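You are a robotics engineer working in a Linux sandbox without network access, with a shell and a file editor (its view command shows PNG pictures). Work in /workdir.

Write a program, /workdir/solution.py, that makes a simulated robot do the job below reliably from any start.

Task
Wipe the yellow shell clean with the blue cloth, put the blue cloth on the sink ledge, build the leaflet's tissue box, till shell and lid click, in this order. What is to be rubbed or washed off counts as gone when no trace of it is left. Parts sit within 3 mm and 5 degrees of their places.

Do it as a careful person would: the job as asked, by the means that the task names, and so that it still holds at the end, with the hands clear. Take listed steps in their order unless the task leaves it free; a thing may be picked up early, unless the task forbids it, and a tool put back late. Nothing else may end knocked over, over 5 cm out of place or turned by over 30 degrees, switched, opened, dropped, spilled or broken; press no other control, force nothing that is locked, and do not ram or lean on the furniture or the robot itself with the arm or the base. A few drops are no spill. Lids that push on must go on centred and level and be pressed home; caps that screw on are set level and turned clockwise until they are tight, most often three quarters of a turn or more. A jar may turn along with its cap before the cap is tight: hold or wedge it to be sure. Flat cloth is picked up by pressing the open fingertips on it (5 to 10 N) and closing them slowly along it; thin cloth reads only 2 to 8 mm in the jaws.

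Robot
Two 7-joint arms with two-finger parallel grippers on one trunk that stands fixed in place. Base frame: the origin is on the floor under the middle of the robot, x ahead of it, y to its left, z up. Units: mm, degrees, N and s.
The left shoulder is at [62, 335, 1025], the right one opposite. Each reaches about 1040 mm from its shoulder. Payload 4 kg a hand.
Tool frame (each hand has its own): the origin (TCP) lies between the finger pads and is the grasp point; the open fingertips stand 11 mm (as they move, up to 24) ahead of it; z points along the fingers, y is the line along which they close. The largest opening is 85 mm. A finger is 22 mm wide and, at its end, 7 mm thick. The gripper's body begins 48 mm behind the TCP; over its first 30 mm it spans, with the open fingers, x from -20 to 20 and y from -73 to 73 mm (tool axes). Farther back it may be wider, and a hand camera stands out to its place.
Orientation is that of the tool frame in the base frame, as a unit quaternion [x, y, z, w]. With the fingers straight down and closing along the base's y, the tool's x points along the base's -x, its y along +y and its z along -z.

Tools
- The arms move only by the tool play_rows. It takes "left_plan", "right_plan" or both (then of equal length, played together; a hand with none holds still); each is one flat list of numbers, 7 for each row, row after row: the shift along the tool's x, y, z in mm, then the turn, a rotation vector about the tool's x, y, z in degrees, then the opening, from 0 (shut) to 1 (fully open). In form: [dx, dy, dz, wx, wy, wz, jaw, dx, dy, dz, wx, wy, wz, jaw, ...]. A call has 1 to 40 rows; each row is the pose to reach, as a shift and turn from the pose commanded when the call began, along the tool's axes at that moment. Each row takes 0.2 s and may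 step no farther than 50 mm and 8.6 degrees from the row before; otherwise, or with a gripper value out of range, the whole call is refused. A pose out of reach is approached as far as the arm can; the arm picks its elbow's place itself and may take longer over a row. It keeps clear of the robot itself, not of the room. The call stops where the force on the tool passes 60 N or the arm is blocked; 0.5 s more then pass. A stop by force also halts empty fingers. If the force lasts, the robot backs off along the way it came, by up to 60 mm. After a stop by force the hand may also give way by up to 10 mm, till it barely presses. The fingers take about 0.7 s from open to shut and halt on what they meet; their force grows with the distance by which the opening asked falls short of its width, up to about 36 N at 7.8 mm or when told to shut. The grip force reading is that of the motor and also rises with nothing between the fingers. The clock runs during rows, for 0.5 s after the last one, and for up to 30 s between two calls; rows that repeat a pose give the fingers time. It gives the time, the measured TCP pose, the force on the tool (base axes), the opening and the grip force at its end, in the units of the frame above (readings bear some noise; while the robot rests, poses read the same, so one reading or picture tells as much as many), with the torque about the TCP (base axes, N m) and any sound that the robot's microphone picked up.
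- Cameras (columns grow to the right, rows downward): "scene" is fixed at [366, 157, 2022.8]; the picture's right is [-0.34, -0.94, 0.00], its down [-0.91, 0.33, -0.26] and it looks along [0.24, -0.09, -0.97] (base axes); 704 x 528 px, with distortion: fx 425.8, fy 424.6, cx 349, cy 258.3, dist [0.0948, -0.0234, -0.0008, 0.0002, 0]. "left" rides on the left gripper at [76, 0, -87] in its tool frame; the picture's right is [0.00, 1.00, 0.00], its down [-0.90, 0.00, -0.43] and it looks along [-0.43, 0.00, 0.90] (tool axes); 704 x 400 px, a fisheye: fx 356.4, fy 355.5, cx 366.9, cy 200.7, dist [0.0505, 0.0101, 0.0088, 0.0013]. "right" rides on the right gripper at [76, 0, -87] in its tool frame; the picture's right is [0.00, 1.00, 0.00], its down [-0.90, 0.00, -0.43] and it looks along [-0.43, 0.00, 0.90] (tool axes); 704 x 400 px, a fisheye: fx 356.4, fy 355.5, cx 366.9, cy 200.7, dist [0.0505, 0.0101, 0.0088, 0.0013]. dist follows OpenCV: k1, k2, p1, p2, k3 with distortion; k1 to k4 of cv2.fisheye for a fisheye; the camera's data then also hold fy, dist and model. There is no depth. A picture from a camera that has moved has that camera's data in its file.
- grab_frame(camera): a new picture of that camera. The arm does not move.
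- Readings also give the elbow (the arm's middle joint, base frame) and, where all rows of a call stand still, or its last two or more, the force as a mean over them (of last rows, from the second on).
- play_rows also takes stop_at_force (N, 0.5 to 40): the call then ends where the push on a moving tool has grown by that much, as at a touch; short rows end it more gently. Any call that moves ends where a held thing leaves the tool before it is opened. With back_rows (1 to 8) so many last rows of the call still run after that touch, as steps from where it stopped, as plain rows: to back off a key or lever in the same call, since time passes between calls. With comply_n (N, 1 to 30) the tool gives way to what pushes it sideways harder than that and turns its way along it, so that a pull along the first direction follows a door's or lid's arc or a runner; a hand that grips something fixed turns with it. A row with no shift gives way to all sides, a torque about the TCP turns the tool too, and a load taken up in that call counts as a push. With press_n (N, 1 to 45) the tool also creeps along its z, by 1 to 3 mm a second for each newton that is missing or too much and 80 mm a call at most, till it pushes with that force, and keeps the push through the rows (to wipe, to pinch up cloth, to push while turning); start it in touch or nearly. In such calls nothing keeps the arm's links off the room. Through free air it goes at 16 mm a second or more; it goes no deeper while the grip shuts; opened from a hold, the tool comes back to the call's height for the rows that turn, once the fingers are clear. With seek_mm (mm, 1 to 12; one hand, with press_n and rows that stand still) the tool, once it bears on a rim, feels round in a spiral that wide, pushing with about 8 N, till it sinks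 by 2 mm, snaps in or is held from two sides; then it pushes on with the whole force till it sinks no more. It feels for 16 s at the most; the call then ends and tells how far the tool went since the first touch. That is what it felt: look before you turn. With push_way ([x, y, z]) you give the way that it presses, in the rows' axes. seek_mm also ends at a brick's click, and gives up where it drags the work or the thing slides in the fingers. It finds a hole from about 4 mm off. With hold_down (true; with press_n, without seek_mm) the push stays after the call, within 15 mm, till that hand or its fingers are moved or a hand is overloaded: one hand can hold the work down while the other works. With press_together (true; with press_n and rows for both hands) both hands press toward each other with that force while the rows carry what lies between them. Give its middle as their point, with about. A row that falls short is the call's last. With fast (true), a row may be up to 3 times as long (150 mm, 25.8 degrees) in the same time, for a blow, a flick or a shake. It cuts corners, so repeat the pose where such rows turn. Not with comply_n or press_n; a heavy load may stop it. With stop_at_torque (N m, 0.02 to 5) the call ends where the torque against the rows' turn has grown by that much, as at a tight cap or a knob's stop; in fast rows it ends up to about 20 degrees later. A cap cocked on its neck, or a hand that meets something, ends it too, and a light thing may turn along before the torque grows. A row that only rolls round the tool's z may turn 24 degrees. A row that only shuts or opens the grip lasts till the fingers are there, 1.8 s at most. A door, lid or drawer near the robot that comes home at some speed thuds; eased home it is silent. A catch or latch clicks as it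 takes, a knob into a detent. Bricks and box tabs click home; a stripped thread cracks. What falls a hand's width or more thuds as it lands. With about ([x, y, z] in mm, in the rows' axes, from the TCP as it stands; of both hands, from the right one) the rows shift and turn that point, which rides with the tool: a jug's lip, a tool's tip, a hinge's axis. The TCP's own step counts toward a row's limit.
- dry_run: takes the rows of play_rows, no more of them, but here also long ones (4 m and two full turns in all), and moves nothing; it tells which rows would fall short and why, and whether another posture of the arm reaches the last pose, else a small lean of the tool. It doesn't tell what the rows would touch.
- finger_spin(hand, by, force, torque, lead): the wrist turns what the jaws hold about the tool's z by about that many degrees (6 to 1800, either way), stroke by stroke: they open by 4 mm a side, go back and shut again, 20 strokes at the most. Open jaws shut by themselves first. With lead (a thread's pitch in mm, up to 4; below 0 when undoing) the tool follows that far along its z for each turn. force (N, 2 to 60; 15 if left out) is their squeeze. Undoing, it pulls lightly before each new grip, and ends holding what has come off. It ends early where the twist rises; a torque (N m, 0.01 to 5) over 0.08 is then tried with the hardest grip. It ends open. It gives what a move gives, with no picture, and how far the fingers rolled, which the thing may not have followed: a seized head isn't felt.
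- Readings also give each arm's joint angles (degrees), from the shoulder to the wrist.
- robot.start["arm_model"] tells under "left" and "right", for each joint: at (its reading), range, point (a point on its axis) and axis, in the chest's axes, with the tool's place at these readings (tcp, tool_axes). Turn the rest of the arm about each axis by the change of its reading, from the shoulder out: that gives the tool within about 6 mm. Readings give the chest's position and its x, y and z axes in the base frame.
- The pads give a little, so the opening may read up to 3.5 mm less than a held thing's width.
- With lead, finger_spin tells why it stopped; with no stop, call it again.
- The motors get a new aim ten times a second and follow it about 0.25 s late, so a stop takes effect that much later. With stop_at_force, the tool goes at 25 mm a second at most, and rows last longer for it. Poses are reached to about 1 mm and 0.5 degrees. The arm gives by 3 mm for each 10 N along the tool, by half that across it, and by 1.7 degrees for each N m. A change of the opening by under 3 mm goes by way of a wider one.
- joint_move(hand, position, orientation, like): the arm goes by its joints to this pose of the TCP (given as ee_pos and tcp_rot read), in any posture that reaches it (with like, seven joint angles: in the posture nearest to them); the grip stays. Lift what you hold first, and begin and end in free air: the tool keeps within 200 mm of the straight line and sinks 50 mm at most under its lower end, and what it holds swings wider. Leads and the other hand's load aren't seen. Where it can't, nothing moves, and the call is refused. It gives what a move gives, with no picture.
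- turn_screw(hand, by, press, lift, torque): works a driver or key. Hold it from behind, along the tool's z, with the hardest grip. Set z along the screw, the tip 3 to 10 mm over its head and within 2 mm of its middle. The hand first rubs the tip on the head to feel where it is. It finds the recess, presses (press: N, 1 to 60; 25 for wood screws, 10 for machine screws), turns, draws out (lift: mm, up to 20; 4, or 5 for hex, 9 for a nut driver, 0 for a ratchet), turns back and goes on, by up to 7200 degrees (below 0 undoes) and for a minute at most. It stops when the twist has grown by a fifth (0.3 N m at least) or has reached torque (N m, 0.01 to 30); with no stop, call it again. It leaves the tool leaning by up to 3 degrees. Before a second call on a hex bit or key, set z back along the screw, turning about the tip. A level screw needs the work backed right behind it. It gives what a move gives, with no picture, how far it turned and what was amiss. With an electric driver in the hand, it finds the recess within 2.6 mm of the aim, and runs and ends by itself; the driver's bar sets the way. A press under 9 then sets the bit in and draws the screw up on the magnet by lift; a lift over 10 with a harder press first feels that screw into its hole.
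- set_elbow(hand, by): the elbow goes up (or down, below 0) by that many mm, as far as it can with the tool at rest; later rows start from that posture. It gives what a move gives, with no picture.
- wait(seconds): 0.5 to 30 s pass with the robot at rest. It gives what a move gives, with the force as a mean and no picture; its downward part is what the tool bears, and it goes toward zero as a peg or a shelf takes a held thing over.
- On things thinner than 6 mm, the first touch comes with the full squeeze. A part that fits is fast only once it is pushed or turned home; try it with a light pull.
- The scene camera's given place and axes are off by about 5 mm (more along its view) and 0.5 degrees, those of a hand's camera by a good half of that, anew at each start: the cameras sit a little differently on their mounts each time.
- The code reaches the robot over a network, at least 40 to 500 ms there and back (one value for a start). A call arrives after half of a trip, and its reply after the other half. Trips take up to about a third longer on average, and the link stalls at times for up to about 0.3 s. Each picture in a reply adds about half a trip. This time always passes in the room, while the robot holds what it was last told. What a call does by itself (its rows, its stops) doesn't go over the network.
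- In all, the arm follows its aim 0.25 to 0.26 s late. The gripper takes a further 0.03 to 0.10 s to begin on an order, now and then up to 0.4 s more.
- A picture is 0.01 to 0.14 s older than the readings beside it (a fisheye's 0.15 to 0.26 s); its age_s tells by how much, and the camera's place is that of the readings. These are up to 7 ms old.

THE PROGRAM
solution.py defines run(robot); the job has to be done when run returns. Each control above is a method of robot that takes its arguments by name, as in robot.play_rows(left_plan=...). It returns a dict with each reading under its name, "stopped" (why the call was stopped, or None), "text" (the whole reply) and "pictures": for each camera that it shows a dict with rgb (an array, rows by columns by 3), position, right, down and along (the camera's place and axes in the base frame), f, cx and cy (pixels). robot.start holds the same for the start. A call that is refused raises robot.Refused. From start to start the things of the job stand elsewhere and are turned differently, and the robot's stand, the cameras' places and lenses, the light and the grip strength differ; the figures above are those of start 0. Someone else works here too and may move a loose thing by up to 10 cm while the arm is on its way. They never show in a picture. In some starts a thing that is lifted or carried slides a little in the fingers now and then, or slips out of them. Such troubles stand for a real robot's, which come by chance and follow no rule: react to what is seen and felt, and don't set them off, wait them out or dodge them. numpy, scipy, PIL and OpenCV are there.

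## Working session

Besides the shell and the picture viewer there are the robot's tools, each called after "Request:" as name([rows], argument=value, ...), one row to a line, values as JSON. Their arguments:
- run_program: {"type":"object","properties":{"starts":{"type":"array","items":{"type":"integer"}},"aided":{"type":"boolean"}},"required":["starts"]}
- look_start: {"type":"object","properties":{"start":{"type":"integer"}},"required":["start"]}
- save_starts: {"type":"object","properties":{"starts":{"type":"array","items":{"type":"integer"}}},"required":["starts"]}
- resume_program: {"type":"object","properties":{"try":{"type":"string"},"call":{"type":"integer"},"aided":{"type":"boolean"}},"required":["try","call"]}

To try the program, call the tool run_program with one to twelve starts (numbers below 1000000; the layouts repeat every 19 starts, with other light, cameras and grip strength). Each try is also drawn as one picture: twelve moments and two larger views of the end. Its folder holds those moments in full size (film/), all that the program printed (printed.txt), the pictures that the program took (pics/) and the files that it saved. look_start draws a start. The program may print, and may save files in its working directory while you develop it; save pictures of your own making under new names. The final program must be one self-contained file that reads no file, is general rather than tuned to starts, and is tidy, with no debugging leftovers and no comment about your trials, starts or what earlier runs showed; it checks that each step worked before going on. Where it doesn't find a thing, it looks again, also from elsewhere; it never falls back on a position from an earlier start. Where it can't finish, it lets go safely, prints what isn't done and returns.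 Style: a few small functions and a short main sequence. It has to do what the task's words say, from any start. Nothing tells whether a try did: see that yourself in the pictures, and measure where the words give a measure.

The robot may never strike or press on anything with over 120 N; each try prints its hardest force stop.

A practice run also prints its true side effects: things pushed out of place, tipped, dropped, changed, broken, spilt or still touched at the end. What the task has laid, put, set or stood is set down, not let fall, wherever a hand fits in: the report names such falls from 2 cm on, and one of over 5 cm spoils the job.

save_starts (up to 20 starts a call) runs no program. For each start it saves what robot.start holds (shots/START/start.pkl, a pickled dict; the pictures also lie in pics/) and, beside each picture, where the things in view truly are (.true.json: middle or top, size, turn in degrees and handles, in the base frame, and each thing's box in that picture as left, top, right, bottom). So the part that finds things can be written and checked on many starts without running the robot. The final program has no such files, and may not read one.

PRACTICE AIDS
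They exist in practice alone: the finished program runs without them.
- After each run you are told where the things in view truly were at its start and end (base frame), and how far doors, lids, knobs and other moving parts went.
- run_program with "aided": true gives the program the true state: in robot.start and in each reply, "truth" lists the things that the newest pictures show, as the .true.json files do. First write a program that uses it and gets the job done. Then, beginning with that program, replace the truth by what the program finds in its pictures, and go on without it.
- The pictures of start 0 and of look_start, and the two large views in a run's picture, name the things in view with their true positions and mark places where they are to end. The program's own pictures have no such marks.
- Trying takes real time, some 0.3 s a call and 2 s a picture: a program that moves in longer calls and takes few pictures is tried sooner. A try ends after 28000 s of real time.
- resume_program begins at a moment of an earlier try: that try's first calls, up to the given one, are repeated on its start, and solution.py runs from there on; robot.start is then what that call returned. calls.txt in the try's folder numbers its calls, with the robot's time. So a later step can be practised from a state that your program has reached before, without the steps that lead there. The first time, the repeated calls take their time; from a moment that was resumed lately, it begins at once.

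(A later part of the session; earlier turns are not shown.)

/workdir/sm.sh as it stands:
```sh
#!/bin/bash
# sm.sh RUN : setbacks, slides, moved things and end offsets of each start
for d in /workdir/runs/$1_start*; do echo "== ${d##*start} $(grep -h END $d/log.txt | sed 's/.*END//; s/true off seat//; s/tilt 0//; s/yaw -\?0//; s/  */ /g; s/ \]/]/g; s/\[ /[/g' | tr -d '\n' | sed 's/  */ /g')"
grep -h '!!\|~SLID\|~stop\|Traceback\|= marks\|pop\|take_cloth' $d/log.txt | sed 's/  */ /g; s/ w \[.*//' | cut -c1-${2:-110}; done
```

```bash
cd /workdir; ls; wc -l src/*.py; ./sm.sh 021
```

```text
dev
lg.sh
mk.sh
pics
runs
shots
sm.sh
solution.py
src
src_016
start0
v
  208 src/a_parts.py
  236 src/b_vision.py
  158 src/c_arm.py
  632 src/d_job.py
 1234 total
== 32  pack [-1.4 -0.8 0.] frame [-4. 0.7 0.] shell [-0. -0. 0.] divider [0.5 0.7 0.] pot [-0.7 -0.5 0.] yaw -58 lid [-0.6 -0.3 0.] 
 130.8 #62 = marks spin 0 n 215 (array([-42., 30.]), array([35., 72.]))
 228.8 #118 = take_cloth w 10.2
 309.2 #150 = marks spin 0 n 0 
 411.6 #214 ~SLID pack [-0. -0.8 4.3] tilt 3 tcp (806,308,921|-62) w 59.8
== 33  pack [-0.5 -0.2 0.] frame [-2.4 -0.7 0.] shell [0. 0. 0.] divider [0.4 0.1 0.] pot [-1. 0.3 0.] yaw 3 lid [-1. 0.3 0.] 
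 129.6 #61 = marks spin 0 n 234 (array([-33., 30.]), array([34., 56.]))
 220.1 #110 = take_cloth w 8.2
 298.7 #142 = marks spin 0 n 0 
== 34  pack [0.9 1.2 0.] yaw -1 frame [0.9 1.2 0.] shell [0. 0. 0.] divider [0.6 -1. 0.] pot [1.1 -0.2 0.] yaw 4 lid [-0.1 0.2 0.] 
 126.7 #61 = marks spin 0 n 185 (array([-35., 30.]), array([35., 53.]))
 146.2 #70 !! Setback locate it is not where it was
 243.8 #125 ~SLID shell [ 0.1 0.3 27.1] tilt 0 tcp (634,-42,934|-60) w 71.9
 304.4 #162 = take_cloth w 10.1
 387.7 #195 = marks spin 0 n 0 
 438.1 #225 !! Setback grasp the fingers met something
 480.2 #252 !! Setback grasp the fingers met something
== 35  pack [-0.3 -0.7 0.] yaw -1 frame [-0.3 -0.7 0.] yaw -1 shell [-0. 0. 0.] divider [-0.8 -0.8 0.] yaw -1 pot [1.3 -0.9 0.] yaw -23 lid [0.8 0.1 0.] 
 127.0 #61 = marks spin 0 n 303 (array([-38., 29.]), array([35., 55.]))
 224.7 #114 = take_cloth w 9.3
 303.3 #146 = marks spin 0 n 0 
== 36  pack [-0.9 0.1 0.] frame [-0.9 0.1 0.] shell [0. 0. 0.] divider [0. -0.2 0.] pot [-1.1 0.9 0.] yaw 37 lid [-0.1 0.6 0.] 
 126.0 #61 = marks spin 0 n 181 (array([-37., 30.]), array([34., 54.]))
 195.5 #102 !! Setback locate it is not where it was
 245.1 #130 ~SLID shell [-0.1 0.2 10. ] tilt 1 tcp (527,-285,934|-31) w 72.0
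 246.8 #131 ~SLID shell [-0.4 0.3 3.2] tilt 0 tcp (560,-241,1032|-30) w 72.0
 306.8 #167 = take_cloth w 8.6
 383.9 #199 = marks spin 0 n 0 
 493.0 #261 ~SLID pack [-0. 0.4 5.1] tilt 0 tcp (585,-7,1013|-61) w 56.7
 551.1 #302 ~SLID frame [-37. -20. 118.6] tilt 1 tcp (533,268,995|45) w 0.1
 551.1 #302 ~stop stopped in row 11 (left hand): the held thing left the tool; the commanded pose is now the m
 551.1 #302 !! Setback insert it slipped out of the fingers
 685.7 #391 ~SLID shell [-0.3 0.1 2.8] tilt 0 tcp (575,14,1029|119) w 71.9
 688.2 #394 ~SLID shell [ 0.5 -0.3 2.6] tilt 0 tcp (572,15,1019|119) w 71.9
 728.8 #418 !! Setback locate it is not where it was
 791.5 #459 ~SLID divider [ 1.5 -1. 40.4] tilt 0 tcp (584,266,972|0) w 0.1
 791.5 #459 !! Setback fit_in it slipped out of the fingers
1014.5 #598 ~SLID lid [ 0.5 -0.3 4.8] tilt 0 tcp (585,-7,1001|-60) w 71.7
== 37  pack [236.3 -91. -6.] yaw 59 frame [546.3 63. -36.] shell [-176. -2. -6.] yaw -90 divider [8. -344.2 3.] pot [75.5 -56. -6.] yaw -64 lid [548. -35. -56.] 
 123.2 #61 = marks spin 0 n 248 (array([-36., 31.]), array([36., 55.]))
 224.9 #120 = take_cloth w 9.2
 303.4 #152 = marks spin 0 n 0 
 393.8 #206 !! Setback grasp the grasp missed
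 438.7 #236 !! Setback grasp the fingers met something
 472.6 #258 !! Setback grasp the fingers met something
 506.7 #280 !! Setback grasp the fingers met something
 546.3 #306 !! Setback grasp the fingers met something
 585.6 #330 !! Setback grasp the fingers met something
 624.1 #354 !! Setback grasp the fingers met something
 659.5 #375 !! Setback grasp the fingers met something
== 38  pack [0.3 1. 0.] frame [0.3 1. 0.] shell [0. 0. 0.] divider [-0. -0.2 0.] pot [0.5 2. 0.] yaw -70 lid [0. 0. 1.] 
 138.7 #61 = marks spin 0 n 255 (array([-37., 31.]), array([36., 55.]))
 254.4 #119 = take_cloth w 9.4
 340.3 #151 = marks spin 0 n 0 
 386.6 #173 ~SLID base [0.4 0.2 3.7] tilt 2 tcp (603,-52,1007|-0) w 4.0
 597.4 #293 !! Setback locate it is not where it was
 662.5 #327 ~SLID shell [ -4.5 10.3 125.6] tilt 0 tcp (693,-210,1031|-90) w 0.1
 662.5 #327 ~stop stopped in row 12 (right hand): the held thing left the tool; the commanded pose is now the 
 662.5 #327 !! Setback bring it slipped out of the fingers
 982.8 #506 ~SLID lid [ 0.2 -0.7 9.1] tilt 0 tcp (630,-16,960|1) w 0.0
 982.8 #506 ~stop stopped in row 4 (left hand): the held thing left the tool; the commanded pose is now the me
 982.8 #506 !! Setback insert it slipped out of the fingers
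== 39  pack [-0.7 0. 0.] frame [-2.7 0. 0.] shell [0. 0. 0.] divider [-1. -0.2 0.] pot [1.5 -1. 0.] yaw -11 lid [0. 0. 0.] 
 140.6 #61 = marks spin 0 n 277 (array([-36., 30.]), array([35., 56.]))
 233.8 #106 = take_cloth w 9.2
 319.9 #138 = marks spin 0 n 0 
 688.9 #334 ~SLID divider [-0.1 0.1 3.7] tilt 0 tcp (505,102,1049|-90) w 3.0
 786.3 #384 ~SLID pot [0.4 0.5 3. ] tilt 0 tcp (481,102,955|-1) w 33.5
== 40  pack [-0.9 0.1 0.] yaw 1 frame [-2.6 1.1 0.] shell [-0. -0. 0.] divider [0. -0.2 0.] pot [-0.7 -0.5 0.] yaw 40 lid [-0.6 -0.3 0.] 
 133.3 #61 = marks spin 0 n 263 (array([-38., 30.]), array([35., 55.]))
 251.0 #126 = take_cloth w 9.3
 331.8 #158 = marks spin 0 n 0 
== 41  pack [-0.7 0. 0.] frame [-2.7 0. 0.] shell [0. 0. 0.] divider [-1. -0.2 0.] pot [-0.5 0. 0.] yaw -70 lid [0. 0. 0.] 
 126.2 #61 = marks spin 0 n 270 (array([-37., 31.]), array([37., 55.]))
 209.6 #107 = take_cloth w 9.9
 290.0 #139 = marks spin 0 n 0 
 513.9 #278 !! Setback locate it is not where it was
== 42  pack [-0.7 0. 0.] frame [-3.7 1. 0.] shell [0. 0. 0.] divider [0. -0.2 0.] pot [0.5 0. 0.] yaw 15 lid [0. 1. 0.] 
 148.7 #61 = marks spin 0 n 270 (array([-37., 31.]), array([37., 55.]))
 271.6 #121 = take_cloth w 8.5
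 361.4 #153 = marks spin 0 n 0 
== 43  pack [0.3 1. 0.] frame [-1.7 0. 0.] shell [0. 0. 0.] divider [0. -0.2 0.] pot [0.5 1. 0.] yaw 33 lid [0. 0. 0.] 
 127.3 #67 = marks spin 0 n 277 (array([-38., 30.]), array([36., 55.]))
 166.9 #91 ~SLID shell [-0.1 0.4 28. ] tilt 0 tcp (506,-137,934|-42) w 72.0
 193.5 #106 !! Setback locate it is not where it was
 244.6 #137 ~SLID shell [ 0.2 -0.1 2.9] tilt 0 tcp (511,-264,1032|-0) w 72.2
 296.1 #167 = take_cloth w 9.6
 373.7 #199 = marks spin 0 n 0 
```

```bash
cd /workdir; cat src/a_parts.py src/b_vision.py
```

```text
"""Wipe the shell, lay the cloth on the sink ledge and build the slim tissue box.

Poses are 4 x 4 matrices in the base frame, in mm and degrees. A part's origin is the middle
of its underside and its x runs along it; on base and shell, +x is the pot's end.
"""
import contextlib
import copy
import re

import cv2
import numpy as np
from numpy.linalg import inv, norm
from scipy.spatial.transform import Rotation

COUNTER = 850.0
DOWN = np.diag([1.0, -1.0, -1.0, 1.0])


class Setback(Exception):
    """A step did not work; a fresh look and another try may mend it."""

    def __init__(self, reason, dropped_at=None):
        super().__init__(reason)
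        self.dropped_at = dropped_at


class GiveUp(Exception):
    """A step failed in all of its tries."""


# ---------------------------------------------------------------- geometry

def shift(x=0.0, y=0.0, z=0.0):
    pose = np.eye(4)
    pose[:3, 3] = x, y, z
    return pose


def turn(x=0.0, y=0.0, z=0.0):
    pose = np.eye(4)
    pose[:3, :3] = cv2.Rodrigues(np.radians([x, y, z]))[0]
    return pose


def nudge(numbers):
    return shift(*numbers[:3]) @ turn(*numbers[3:])


def rotvec(pose):
    return Rotation.from_matrix(pose[:3, :3]).as_rotvec(degrees=True)


def yaw_of(pose):
    return np.degrees(np.arctan2(pose[1, 0] - pose[0, 1], pose[0, 0] + pose[1, 1]))


def tilt_of(pose):
    return np.degrees(np.arccos(min(pose[2, 2], 1)))


def levelled(pose):
    return shift(*pose[:3, 3]) @ turn(z=yaw_of(pose))


def distance(a, b):
    return norm(a[:3, 3] - b[:3, 3])


def apply(poses, points):
    return points @ np.swapaxes(poses[..., :3, :3], -1, -2) + poses[..., None, :3, 3]


def grid(*axes):
    return np.stack(np.meshgrid(*axes, indexing='ij'), -1).astype(float)


def level_poses(rows):
    """One pose for each row of x, y, z and yaw."""
    poses = np.tile(np.eye(4), (len(rows), 1, 1))
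    poses[:, :3, 3] = rows[:, :3]
    poses[:, :3, :3] = Rotation.from_euler('z', rows[:, 3:], degrees=True).as_matrix()
    return poses


def fingertip(opening):
    """How far the fingertips stand ahead of the TCP."""
    return np.interp(opening, [17, 35, 51, 68, 85], [24.3, 23.1, 20.6, 16.8, 11])


# ---------------------------------------------------------------- the parts

# The normals of the two faces that meet at an edge, each as (upward, outward). An edge shows
# where just one of them faces the camera, so that RIM and HOLE always do.
TOP, FOOT, INNER_FOOT = ((1, 0), (0, 1)), ((-1, 0), (0, 1)), ((-1, 0), (0, -1))
RIM, HOLE = ((1, 0), (-1, 0.05)), ((1, 0), (-1, -0.05))


def edge(corners, z, kind=RIM):
    """Points on a level line that runs anticlockwise: place, direction and both normals."""
    corners = np.c_[corners, np.full(len(corners), float(z))]
    along = np.r_[0, np.cumsum(norm(np.diff(corners, axis=0), axis=1))]
    count = max(int(along[-1] / 4), 1)
    steps = (np.arange(count) + 0.5) * along[-1] / count
    before, place, after = (np.stack([np.interp(steps + d, along, c) for c in corners.T], 1)
                            for d in (-0.3, 0, 0.3))
    direction = (after - before) / norm(after - before, axis=1, keepdims=True)
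    normals = [out * np.cross(direction, [0, 0, 1]) + [0, 0, up] for up, out in kind]
    return np.stack([place, direction, *normals], 1)


def oblong(length, width, radius=0.1):
    angle = np.radians(np.arange(0, 360, 90)[:, None] + np.linspace(0, 90, 9))
    x = np.c_[[1, -1, -1, 1]] * (length / 2 - radius) + radius * np.cos(angle)
    y = np.c_[[1, 1, -1, -1]] * (width / 2 - radius) + radius * np.sin(angle)
    return np.c_[x.ravel(), y.ravel()][np.r_[:36, 0]]


def oval(length, width, x=0):
    angle = np.radians(np.arange(0, 361, 6))
    return np.c_[x + length / 2 * np.cos(angle), width / 2 * np.sin(angle)]


def upright(edges):
    """Stands level edges up in the plane of x and z."""
    return edges[..., [0, 2, 1]]


def barrel(radius, heights):
    """The sides of an upright cylinder."""
    spoke = lambda angle: turn(z=angle)[:3, 0]
    return np.array([[radius * spoke(a) + [0, 0, z], [0, 0, 1], spoke(a - 9), spoke(a + 9)]
                     for a in range(0, 360, 18) for z in heights])


class Part:
    """What a part looks like, how it is held and where it belongs in the box.

    colour: its chroma at the points of patch.  sign: edges that only its +x end has.
    hold: the TCP on it.  width: what the jaws then read.  jaws: their opening to take and to
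    leave it.  spins: turns that leave it the same.  mouth: how far above its seat it can catch.
    """

    def __init__(self, name, size, colour, patch, edges, hold, width, jaws, seat=None,
                 mouth=0, spins=(0, 180), yaws=range(0, 180, 9), sign=None, clicks=False):
        self.name, self.size, self.colour = name, np.array(size, float), np.array(colour)
        self.patch, self.edges = patch[::max(len(patch) // 12, 1)], np.concatenate(edges)
        self.holds = [shift(hold[0], side * hold[1], hold[2]) @ turn(z=flip) @ DOWN
                      for side in ((1, -1) if hold[1] else (1,)) for flip in (0, 180)]
        self.width, self.jaws, self.seat, self.mouth = width, jaws, seat, mouth
        self.spins, self.yaws, self.sign, self.clicks = spins, yaws, sign, clicks
        self.body = grid(*(np.linspace(-s / 2, s / 2, int(s / 20) + 2) for s in size[:2]),
                         [0, size[2]]).reshape(-1, 3)
        self.room = [(-self.size / 2 - (20, 45, 300), self.size / 2 + (20, 45, 300))]
        self.twin, self.tipping = None, None

    def fallen(self, colour, edges, hold, jaws):
        """Makes the part's twin: the same thing lying on its side, with its top toward +x."""
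        width, depth, height = self.size
        tipping = shift(-height / 2, 0, depth / 2) @ turn(y=90) @ turn(z=90)
        tip = lambda e: e @ tipping[:3, :3].T + np.outer([1, 0, 0, 0], tipping[:3, 3])
        self.twin = Part(self.name, (height, width, depth), colour, tip(self.patch),
                         [tip(e) for e in (self.edges, *edges)], hold, width, jaws,
                         spins=(0,), yaws=range(0, 360, 9))
        self.twin.twin, self.twin.tipping = self, tipping
        return self.twin


DIVIDER_OUTLINE = [(32.4, 14), (32.4, 50.5), (20, 50.5), (19.7, 67), (17, 70),
                   (-17, 70), (-19.7, 67), (-20, 50.5), (-32.4, 50.5), (-32.4, 14)]
BASE = Part('green base', (209, 81, 18), (-0.62, -0.33), edge(oblong(185, 55), 12),
            [edge(oblong(208.6, 80.7, 12.7), 17.9, TOP)],
            hold=(0, 38.7, 32), width=3.5, jaws=(26, 16), seat=shift(), spins=(0,),
            sign=np.concatenate([edge(oval(38.6, 38.6, 75.5), 10.3),
                                 edge([(47.5, -20), (47.5, 20)], 10.3)]))
PACK = Part('tissue pack', (136, 57, 52), (-0.19, 0.03), edge(oblong(115, 40), 52),
            [edge(oblong(134.1, 55, 5.2), 49.4), edge(oval(86.9, 22.8), 52.1, HOLE)],
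            hold=(0, 0, 38), width=57, jaws=(85, 68), seat=shift(-23.3, 0, 6), mouth=5)
FRAME = Part('steel frame', (132, 56, 17), (0.03, -0.04), edge(oblong(122, 42), 3),
             [edge(oblong(131.7, 55.1), 2.5)]
             + [edge(side * np.array([(45, 14.2), (-45, 14.2)]), 2.6, HOLE) for side in (-1, 1)],
             hold=(0, 0, 17), width=56, jaws=(70, 66), seat=shift(-23.3, 0, 58))
SHELL = Part('yellow shell', (200, 72, 78), (0.13, -0.38), edge(oblong(197, 69, 6), 78),
             [edge(oblong(199.9, 71.7, 8.1), 77.5), edge(oblong(194.2, 65.9, 5.2), 78, HOLE),
              edge(oblong(199.4, 71.4, 8), 0, FOOT), edge(oblong(194, 66, 5), 0, INNER_FOOT)],
             hold=(0, 0, 55), width=72, jaws=(85, 85), seat=shift(0, 0, 6), mouth=12, spins=(0,),
             sign=np.concatenate([upright(edge([(x, 12), (x, 68)], y))
                                  for x in (47.3, 56.4) for y in (-28, 28)]), clicks=True)
DIVIDER = Part('green divider', (65, 3, 70), (-0.33, -0.33), upright(edge(oblong(30, 24) + (0, 48), 0)),
               [upright(edge(DIVIDER_OUTLINE, 1.4, TOP)), upright(edge(DIVIDER_OUTLINE, -1.4, FOOT))],
               hold=(0, 0, 72), width=3, jaws=(20, 7), seat=shift(51.8, 0, 6) @ turn(z=90), mouth=78)
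POT = Part('toothpick pot', (34, 34, 94), (0.65, -0.15), edge(oval(24, 24), 87),
           [edge(oval(33.5, 33.5), 90.5, TOP), edge(oval(34.2, 34.2), 72.6, FOOT),
            edge(oval(33.3, 33.3), 1, FOOT), barrel(16.8, range(10, 90, 10))],
           hold=(0, 0, 90), width=34, jaws=(42, 39), seat=shift(75.5, 0, 6), mouth=5,
           spins=range(0, 360, 30), yaws=[0])
LID = Part('quilted lid', (150, 72, 14), (0.05, -0.115), edge(oblong(120, 48), 14),
           [edge(oblong(149.7, 72.1, 7.7), 13.4, TOP), edge(oblong(149.8, 71.6, 7.7), 5.8, FOOT),
            edge(oblong(86, 23.3, 11.6), 13.4, HOLE)],
           hold=(0, 0, 22), width=72, jaws=(85, 85), seat=shift(-25, 0, 78), mouth=6, clicks=True)
FALLEN_POT = POT.fallen(POT.colour, [], hold=(-12, 0, 27), jaws=(56, 48))
FALLEN_DIVIDER = DIVIDER.fallen(BASE.colour,
                                [upright(edge([(-32.4, 14), (-32.4, 0), (32.4, 0), (32.4, 14)], 0))],
                                hold=(-7, 0, 15), jaws=(76, 74))
PARTS = (BASE, PACK, FRAME, SHELL, DIVIDER, POT, LID)
CLOTH = 'blue cloth'
ON_BOARD = (DIVIDER, LID, FRAME)


# ---------------------------------------------------------------- seeing

def chroma(rgb):
    log = np.log(rgb.astype(np.float32) + 25)
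    return log[..., ::2] - log[..., 1:2]


def likeness(colour, wanted):
    return np.exp(-((colour - wanted) ** 2).sum(-1) / (0.04 + 0.45 * norm(wanted)) ** 2)


class Camera:
    """A hand's camera: its pose on the tool and the chroma that it gives to the grey counter."""

    def __init__(self, picture, tool):
        pose = shift(*picture['position'])
        u, _, v = np.linalg.svd(np.array([picture[k] for k in ('right', 'down', 'along')]).T)
        pose[:3, :3] = u @ v
        self.mount, self.white = inv(tool) @ pose, np.zeros(2, np.float32)


class View:
    """A picture from a hand's fisheye camera. Pixels are complex: column + 1j * row."""

    def __init__(self, picture, camera, tool, opening):
        self.camera, self.tool = camera, tool
        self.rgb = cv2.GaussianBlur(picture['rgb'].astype(np.float32), (0, 0), 0.7)
        self.focus = picture['f'], 1j * picture['fy'], picture['cx'] + 1j * picture['cy']
        self.lens = np.r_[picture['dist'][::-1], 1].tolist()
        self.clear = np.zeros(self.rgb.shape[:2], np.uint8)
        self.clear[3:-3, 3:-3] = 1
        inner, tip = opening / 2 - 1, fingertip(opening) + 1
        finger = (inner, tip), (inner + 10, tip), (inner, -45), (opening / 4 + 55, -45)
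        for side in (-1, 1):
            self.hide(apply(tool, np.array([(x, side * y, z) for x in (-12, 12) for y, z in finger])))

    def hide(self, points):
        """Leaves out of account what lies behind a body with these corners."""
        pixels = self.project(points)
        cv2.fillConvexPoly(self.clear, cv2.convexHull(np.int32(np.c_[pixels.real, pixels.imag])), 0)

    def without(self, bodies):
        view = copy.copy(self)
        view.clear = self.clear.copy()
        for points in bodies:
            view.hide(points)
        return view

    def project(self, points):
        seen = apply(inv(self.tool @ self.camera.mount), points).astype(np.float32)
        x, y, z = np.moveaxis(seen, -1, 0)
        radius = np.hypot(x, y) + 1e-6
        angle = np.minimum(np.arctan2(radius, z), 1.5)
        scale = angle / radius * np.polyval(self.lens, angle ** 2)
        return scale * x * self.focus[0] + scale * y * self.focus[1] + self.focus[2]

    def shows(self, points):
        return lookup(self.clear, self.project(points)).mean()

    def colours(self, pixels):
        return cv2.remap(self.rgb, np.float32(pixels.real), np.float32(pixels.imag),
                         cv2.INTER_CUBIC, borderMode=cv2.BORDER_REPLICATE).clip(0)

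    def tinted(self, rgb, colour):
        return likeness(chroma(rgb) - self.camera.white, colour)

    def trace(self, edges, poses):
        """Where edges fall in the picture, their normals there, and which of them show."""
        pixels = self.project(apply(poses, edges[:, 0]))
        way = self.project(apply(poses, edges[:, 0] + edges[:, 1])) - pixels
        sight = apply(inv(poses), (self.tool @ self.camera.mount)[None, :3, 3]) - edges[:, 0]
        outline = (sight * edges[:, 2]).sum(-1) * (sight * edges[:, 3]).sum(-1) < 0
        return pixels, 1j * way / (abs(way) + 1e-9), outline & (lookup(self.clear, pixels) > 0)

    def grain(self, blur):
        """The direction of the picture's edges about each pixel, as a doubled angle."""
        tones = np.dstack([chroma(self.rgb), 0.6 * np.log(self.rgb.mean(2) + 30)])
        slope = (cv2.Sobel(tones, -1, 1, 0) + 1j * cv2.Sobel(tones, -1, 0, 1)) / 8
        square = (slope ** 2).sum(-1)
        square /= abs(square) + 0.02 ** 2
        soft = cv2.GaussianBlur(np.dstack([square.real, square.imag, abs(square)]), (0, 0), blur)
        return (soft[..., 0] + 1j * soft[..., 1]) / (soft[..., 2] + 0.5 / blur)

    def match(self, part, pose, reach):
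        """The picture's edge next to each edge point of the part, with a weight for each."""
        pixels, normal, shown = self.trace(part.edges, pose)
        outside = self.project(apply(pose, part.edges[:, [0, 2, 3]].sum(1))) - pixels
        normal *= np.where((outside * normal.conj()).real < 0, -1, 1)
        steps = np.arange(-2 * reach - 2, 2 * reach + 2.1, 0.25)
        profile = sum(self.colours(pixels[:, None] + normal[:, None] * (steps + aside))
                      for aside in (-1j, 0, 1j)) / 3
        change = profile[:, 11:-5] - profile[:, 5:-11]
        slope = norm(change - 0.6 * change.mean(2, keepdims=True), axis=2) / self.rgb.mean()
        tint, steps = self.tinted(profile, part.colour), steps[8:-8]
        peak = (slope > np.roll(slope, 1, 1)) & (slope >= np.roll(slope, -1, 1))
        peak[:, [0, -1]] = False
        merit = (peak * slope / (slope + 0.08) * (0.15 + (tint[:, :-16] - tint[:, 16:]).clip(0))
                 * np.exp(-0.5 * (steps / reach) ** 2))
        best = np.clip(merit.argmax(1), 1, len(steps) - 2)
        before, top, after = (slope[np.arange(len(best)), best + i] for i in (-1, 0, 1))
        fine = np.clip((after - before) / np.maximum(2 * top - before - after, 1e-9), -1, 1) / 8
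        weight = shown * merit.any(1) * np.clip(top / 0.03 - 0.5, 0, 1)
        return pixels + normal * (steps[best] + fine), normal, weight


def lookup(image, pixels):
    rows = np.clip(pixels.imag + 0.5, 0, image.shape[0] - 1).astype(int)
    return image[rows, np.clip(pixels.real + 0.5, 0, image.shape[1] - 1).astype(int)]


# How far a fit may shift and turn a part along and about its own axes, then the camera.
SLIDING = (30, 30, 0, 0, 0, 20)
LEVEL = (30, 30, 5, 0, 0, 20)
LOOSE = (30, 30, 8, 6, 6, 20)
HELD = (1.5, 0.3, 5, 0, 1.5, 0.3)
MOUNT = (5, 5, 10, 1, 1, 1)


def fit(part, views, guess, freedom, reaches=(6, 4, 2.5, 1.5, 1)):
    """Lays the part's edges on those of the pictures; twelve freedoms also calibrate the camera."""
    camera, mount = views[0].camera, views[0].camera.mount
    free = np.flatnonzero(freedom)
    stiffness = np.array(freedom, float)[free] ** -2
    numbers = np.zeros(12)

    def errors(numbers, found):
        camera.mount = mount @ nudge(numbers[6:])
        points = apply(guess @ nudge(numbers[:6]), part.edges[:, 0])
        return np.concatenate([((view.project(points) - pixels) * normal.conj()).real * weight
                               for view, (pixels, normal, weight) in zip(views, found)])

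    for reach in reaches:
        found = [view.match(part, guess @ nudge(numbers[:6]), reach) for view in views]
        error = errors(numbers, found)
        slopes = np.stack([(errors(numbers + d, found) - error) / 0.05
                           for d in 0.05 * np.eye(12)[free]], 1)
        for _ in range(3):
            trust = slopes.T / (1 + (2.5 * error / reach) ** 2)
            numbers[free] -= np.linalg.solve(trust @ slopes + np.diag(stiffness),
                                             trust @ error + stiffness * numbers[free])
            error = errors(numbers, found)
    return guess @ nudge(numbers[:6])


def agreement(part, views, pose):
    """The share of the part's edges that the pictures bear out; its ends count as much as its sides."""
    kinds = np.array([abs(part.edges[:, 1, 0]) > 0.7, abs(part.edges[:, 1, 0]) <= 0.7], float)
    borne_out, shown = 1, 4
    for view in views:
        pixels, _, visible = view.trace(part.edges, pose)
        found, _, weight = view.match(part, pose, 1.5)
        borne_out += kinds @ (weight * (abs(found - pixels) < 1.2))
        shown += kinds @ visible
    return np.sqrt(np.prod(borne_out / shown))


def best_fit(part, views, guesses, freedom):
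    fits = [fit(part, views, guess, freedom) for guess in guesses]
    return max(fits, key=lambda pose: agreement(part, views, pose))


def along_grain(edges, views, poses, blur):
    """How well edges follow the pictures' grain, for each of many poses."""
    total, count = np.zeros((2, len(poses)))
    for view in views:
        grain = view.grain(blur)
        for chunk in np.array_split(np.arange(len(poses)), len(poses) // 2000 + 1):
            pixels, normal, shown = view.trace(edges, poses[chunk])
            total[chunk] += (shown * (lookup(grain, pixels) * normal.conj() ** 2).real).sum(1)
            count[chunk] += shown.sum(1)
    return total / (count + 8)


def in_colour(part, views, poses, blur):
    """How well the pictures show the part's colour, for each of many poses."""
    total, count = np.zeros((2, len(poses)))
    points = apply(poses, part.patch[:, 0])
    for view in views:
        tint = cv2.dilate(view.tinted(view.rgb, part.colour), np.ones((blur + 1, blur + 1)))
        pixels = view.project(points)
        total += lookup(view.clear * tint, pixels).sum(1)
        count += lookup(view.clear, pixels).sum(1)
    return total / (count + 2)


def search(part, views, low, high, heights):
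    """The likeliest pose of a part between two corners of the counter, from coarse to fine."""
    rows = grid(*(np.arange(a, b, 10) for a, b in zip(low, high)), heights, part.yaws).reshape(-1, 4)
    edges, dice = part.edges[::1 if part in (POT, FALLEN_POT) else len(part.edges) // 56 + 1], np.random.default_rng(0)
    for blur, cell, keep, spread in ((5, (9, 9, 1, 8), 200, 4), (3, (12, 12, 1, 15), 60, 2), (2, (25, 25, 20, 45), 6, 0)):
        colour = in_colour(part, views, level_poses(rows), blur)
        rows, colour = (a[np.argsort(-colour)[:15000]] for a in (rows, colour))
        rows = rows[np.argsort(-along_grain(edges, views, level_poses(rows), blur) * np.sqrt(colour))]
        rows = rows[np.sort(np.unique(rows // cell, axis=0, return_index=True)[1])[:keep]]
        if spread:
            rows = np.repeat(rows, 30, 0) + dice.normal(size=(30 * keep, 4)) * spread * [1, 1, 0, 0.8]
    slants = (-18, 0, 18) if part is FALLEN_DIVIDER else (0,)
    return best_fit(part, views, [pose @ turn(y=slant) for pose in level_poses(rows) for slant in slants], LOOSE)


def oriented(part, views, pose):
    """The pose, turned so that the base's ring or the shell's grooves are at +x."""
    if part.sign is None:
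        return pose
    both = np.array([pose, pose @ turn(z=180)])
    return both[along_grain(part.sign, views, both, 2).argmax()]


def cloth_in(view):
    """A level pose in the thick of the blue cloth, with y along it, or None."""
    points = grid(*(c + np.arange(-400, 400, 4) for c in view.tool[:2, 3]), [COUNTER + 8])[:, :, 0]
    pixels = view.project(points)
    blue = (chroma(view.colours(pixels)) - view.camera.white)[..., 1] * lookup(view.clear, pixels)
    blue = cv2.GaussianBlur(np.float32(blue * (points[..., 1] < 100)), (0, 0), 2)
    depth = cv2.distanceTransform(np.uint8(blue > max(blue.max() / 2, 0.12)), cv2.DIST_L2, 5)
    if depth.max() < 6.5:
        return None
    _, blobs = cv2.connectedComponents(np.uint8(depth > 2))
    blob = blobs == blobs.flat[depth.argmax()]
    across = np.linalg.eigh(np.cov(points[blob][:, :2].T))[1][:, 0]
    middle = np.average(points[blob], 0, depth[blob] ** 2)
    return shift(*middle) @ turn(z=np.degrees(np.arctan(across[1] / (across[0] + 1e-9))))


def darkness(view, points):
    """How much darker than round about, both across and upward, each point of a grid looks."""
    pixels = view.project(points)
    tone = cv2.blur(np.log(view.colours(pixels).mean(2) + 10), (1, 7))
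    dark = np.min([cv2.morphologyEx(tone, cv2.MORPH_BLACKHAT, np.ones(size)) for size in ((35, 1), (1, 17))], 0)
    return cv2.dilate(dark * lookup(view.clear, pixels), np.ones((3, 3)))


def marks_in(views, face):
    """The points of the shell's -y wall that are dark from every side, unlike its reflections."""
    points = grid(np.arange(-88, 89), [-36], np.arange(7, 73))[:, 0]
    return points[np.min([darkness(view, apply(face, points)) for view in views], 0) > 0.11]
```

```bash
cd /workdir; cat src/c_arm.py
```

```text
# ---------------------------------------------------------------- moving

WRIST, REACH = 309.5, 722.0      # from the TCP back to the wrist; from the shoulder to the wrist
CLEAR = COUNTER + 115            # nothing on the work area stands as high as this


class Arm:
    def __init__(self, robot, side):
        self.robot, self.side, self.reading = robot, side, robot.start
        self.sign = 1 if side == 'left' else -1
        self.shoulder = np.array([60.0, 330 * self.sign, 1025])
        self.rest = shift(380, 400 * self.sign, 1120) @ DOWN
        self.camera = Camera(robot.start['pictures'][side], self.pose)
        self.opening, self.clicked = 85, False
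        self.load, self.held = None, None      # what the hand carries, and its pose in the tool

    def read(self, name):
        return np.array(self.reading[f'{self.side}_{name}'], float)

    @property
    def pose(self):
        pose = shift(*self.read('ee_pos'))
        pose[:3, :3] = Rotation.from_quat(self.read('tcp_rot')).as_matrix()
        return pose

    def wrist(self, pose):
        return pose[:3, 3] - WRIST * pose[:3, 2] - self.shoulder

    def excess(self, pose):
        """By how much a pose is out of reach."""
        return norm(self.wrist(pose)) - REACH

    def heading(self, pose):
        x, y, _ = self.wrist(pose)
        return np.degrees(np.arctan2(y, x))

    def twist(self, pose):
        """The roll of the wrist at a pose."""
        return (yaw_of(pose @ DOWN) - self.heading(pose) + 180) % 360 - 180

    def handier(self, pose):
        """The pose or its half turn, whichever twists the wrist less."""
        return min(pose, pose @ turn(z=180), key=lambda p: abs(self.twist(p)))

    def leaned(self, pose, pivot=None):
        """The pose, leaned outward about a point till it is in reach."""
        pivot = pose[:3, 3] if pivot is None else pivot[:3, 3]
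        for _ in range(60):
            if self.excess(pose) <= 0:
                break
            axis = turn(z=self.heading(pose))[:3, 1]
            pose = shift(*pivot) @ turn(*-axis) @ shift(*-pivot) @ pose
        return pose

    def facing(self, point, gap, pitch=0):
        """The pose that sets the camera a gap from a point; at a pitch of 25 it looks down."""
        return self.leaned(point @ DOWN @ turn(y=pitch) @ shift(0.43 * gap - 76, 0, 87 - 0.9 * gap), point)

    def take_reply(self, reply):
        self.reading = reply
        for sound in re.findall('snap|click|pop', ''.join(re.findall('(?m)^heard.*', reply['text']))):
            self.clicked = sound != 'pop'
        if self.load and (self.read('grip_width') < 1 or 'left the tool' in (reply['stopped'] or '')):
            place = None if self.load is CLOTH else shift(*self.pose[:2, 3], COUNTER)
            self.load = None
            raise Setback('it slipped out of the fingers', place)
        return reply['stopped']

    def play(self, rows, **options):
        plan = {f'{self.side}_plan': np.ravel(rows).astype(float).tolist()}
        return self.take_reply(self.robot.play_rows(**plan, **options))

    def follow(self, goals, step=30, still=0, **options):
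        """Goes through poses in straight lines; tells what stopped it, if anything."""
        start = last = self.pose
        path = []
        for goal in goals:
            offset, angles = goal[:3, 3] - last[:3, 3], rotvec(inv(last) @ goal)
            shares = np.linspace(0, 1, int(max(norm(offset) / step, norm(angles) / 8)) + 2)[1:]
            path += [shift(*offset * s) @ last @ turn(*angles * s) for s in shares]
            last = goal
        path += [last] * still
        for i in range(0, len(path), 40):
            steps = [inv(start) @ pose for pose in path[i:i + 40]]
            stop = self.play([[*s[:3, 3], *rotvec(s), self.opening / 85] for s in steps], **options)
            if stop:
                return stop
            start = start @ steps[-1]

    def feel(self, goal, force=4, step=4):
        """Goes slowly toward a pose; tells whether it touched something on the way."""
        return bool(self.follow([goal], step, stop_at_force=force))

    def rise(self, height, step=15):
        self.follow([self.leaned(shift(z=height) @ self.pose)], step)

    def back_off(self, length):
        self.follow([self.leaned(self.pose @ shift(z=-length))], 15)

    def travel(self, goal, height=CLEAR + 25):
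        """Up to a height, across and down to a pose, rolling the wrist the way that it can go."""
        def numbers(pose):
            yaw = self.heading(pose) + self.twist(pose)
            return np.r_[pose[:3, 3], rotvec(pose @ DOWN @ turn(z=-yaw))[:2], yaw]

        start, end = numbers(self.pose), numbers(goal)
        corners = [start, *(np.r_[n[:2], max(n[2], height), n[3:]] for n in (start, end)), end]
        path = []
        for a, b in zip(corners, corners[1:]):
            count = int(np.ceil(max(norm((b - a)[:3]) / 29, norm((b - a)[3:]) / 7.5)))
            path += [self.leaned(shift(*n[:3]) @ turn(*n[3:5]) @ turn(z=n[5]) @ DOWN)
                     for n in np.linspace(a, b, count + 1)[1:]]
        if self.follow(path) or distance(self.pose, goal) > 25:
            raise Setback('the arm did not get there')

    def settle(self, goal):
        """Takes out the last millimetre that the joints' friction leaves."""
        for _ in range(6):
            offset, angles = goal[:3, 3] - self.pose[:3, 3], rotvec(inv(self.pose) @ goal)
            if norm(offset[:2]) + 1.5 * abs(angles[2]) < 0.5 and abs(offset[2]) < 1.5 and norm(angles) < 0.6:
                return
            self.follow([shift(*0.7 * offset) @ self.pose @ turn(*0.7 * angles)], still=3)

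    def unfold(self):
        """Takes the rest pose, in the posture from which the work area is reached."""
        like = [-self.sign * self.heading(self.rest), 25, 0, 75, 0, 80, -self.sign * self.twist(self.rest)]
        self.take_reply(self.robot.joint_move(
            hand=self.side, position=self.rest[:3, 3].tolist(), orientation=[1.0, 0.0, 0.0, 0.0], like=like))

    def park(self):
        if distance(self.pose, self.rest) > 30:
            self.travel(self.rest)

    def grip(self, opening):
        """Opens or shuts the jaws; gives the width that they then read."""
        self.opening, self.load = opening, None
        self.play([[0, 0, 0, 0, 0, 0, opening / 85]])
        return self.read('grip_width')

    def press(self, force):
        self.play([[0, 0, 0, 0, 0, 0, self.opening / 85]] * 5, press_n=force)

    def ease(self):
        """Takes the push off what the hand has pressed on."""
        for _ in range(4):
            push = self.read('wrist_force')[2]
            if push > 3:
                self.rise(0.35 * push)

    def look(self, pose=None):
        """A view from a pose, or from where the hand is."""
        if pose is not None:
            self.travel(pose)
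        self.take_reply(self.robot.wait(seconds=0.8))
        picture = self.robot.grab_frame(camera=self.side)['pictures'][self.side]
        return View(picture, self.camera, self.pose, float(self.read('grip_width')))
```

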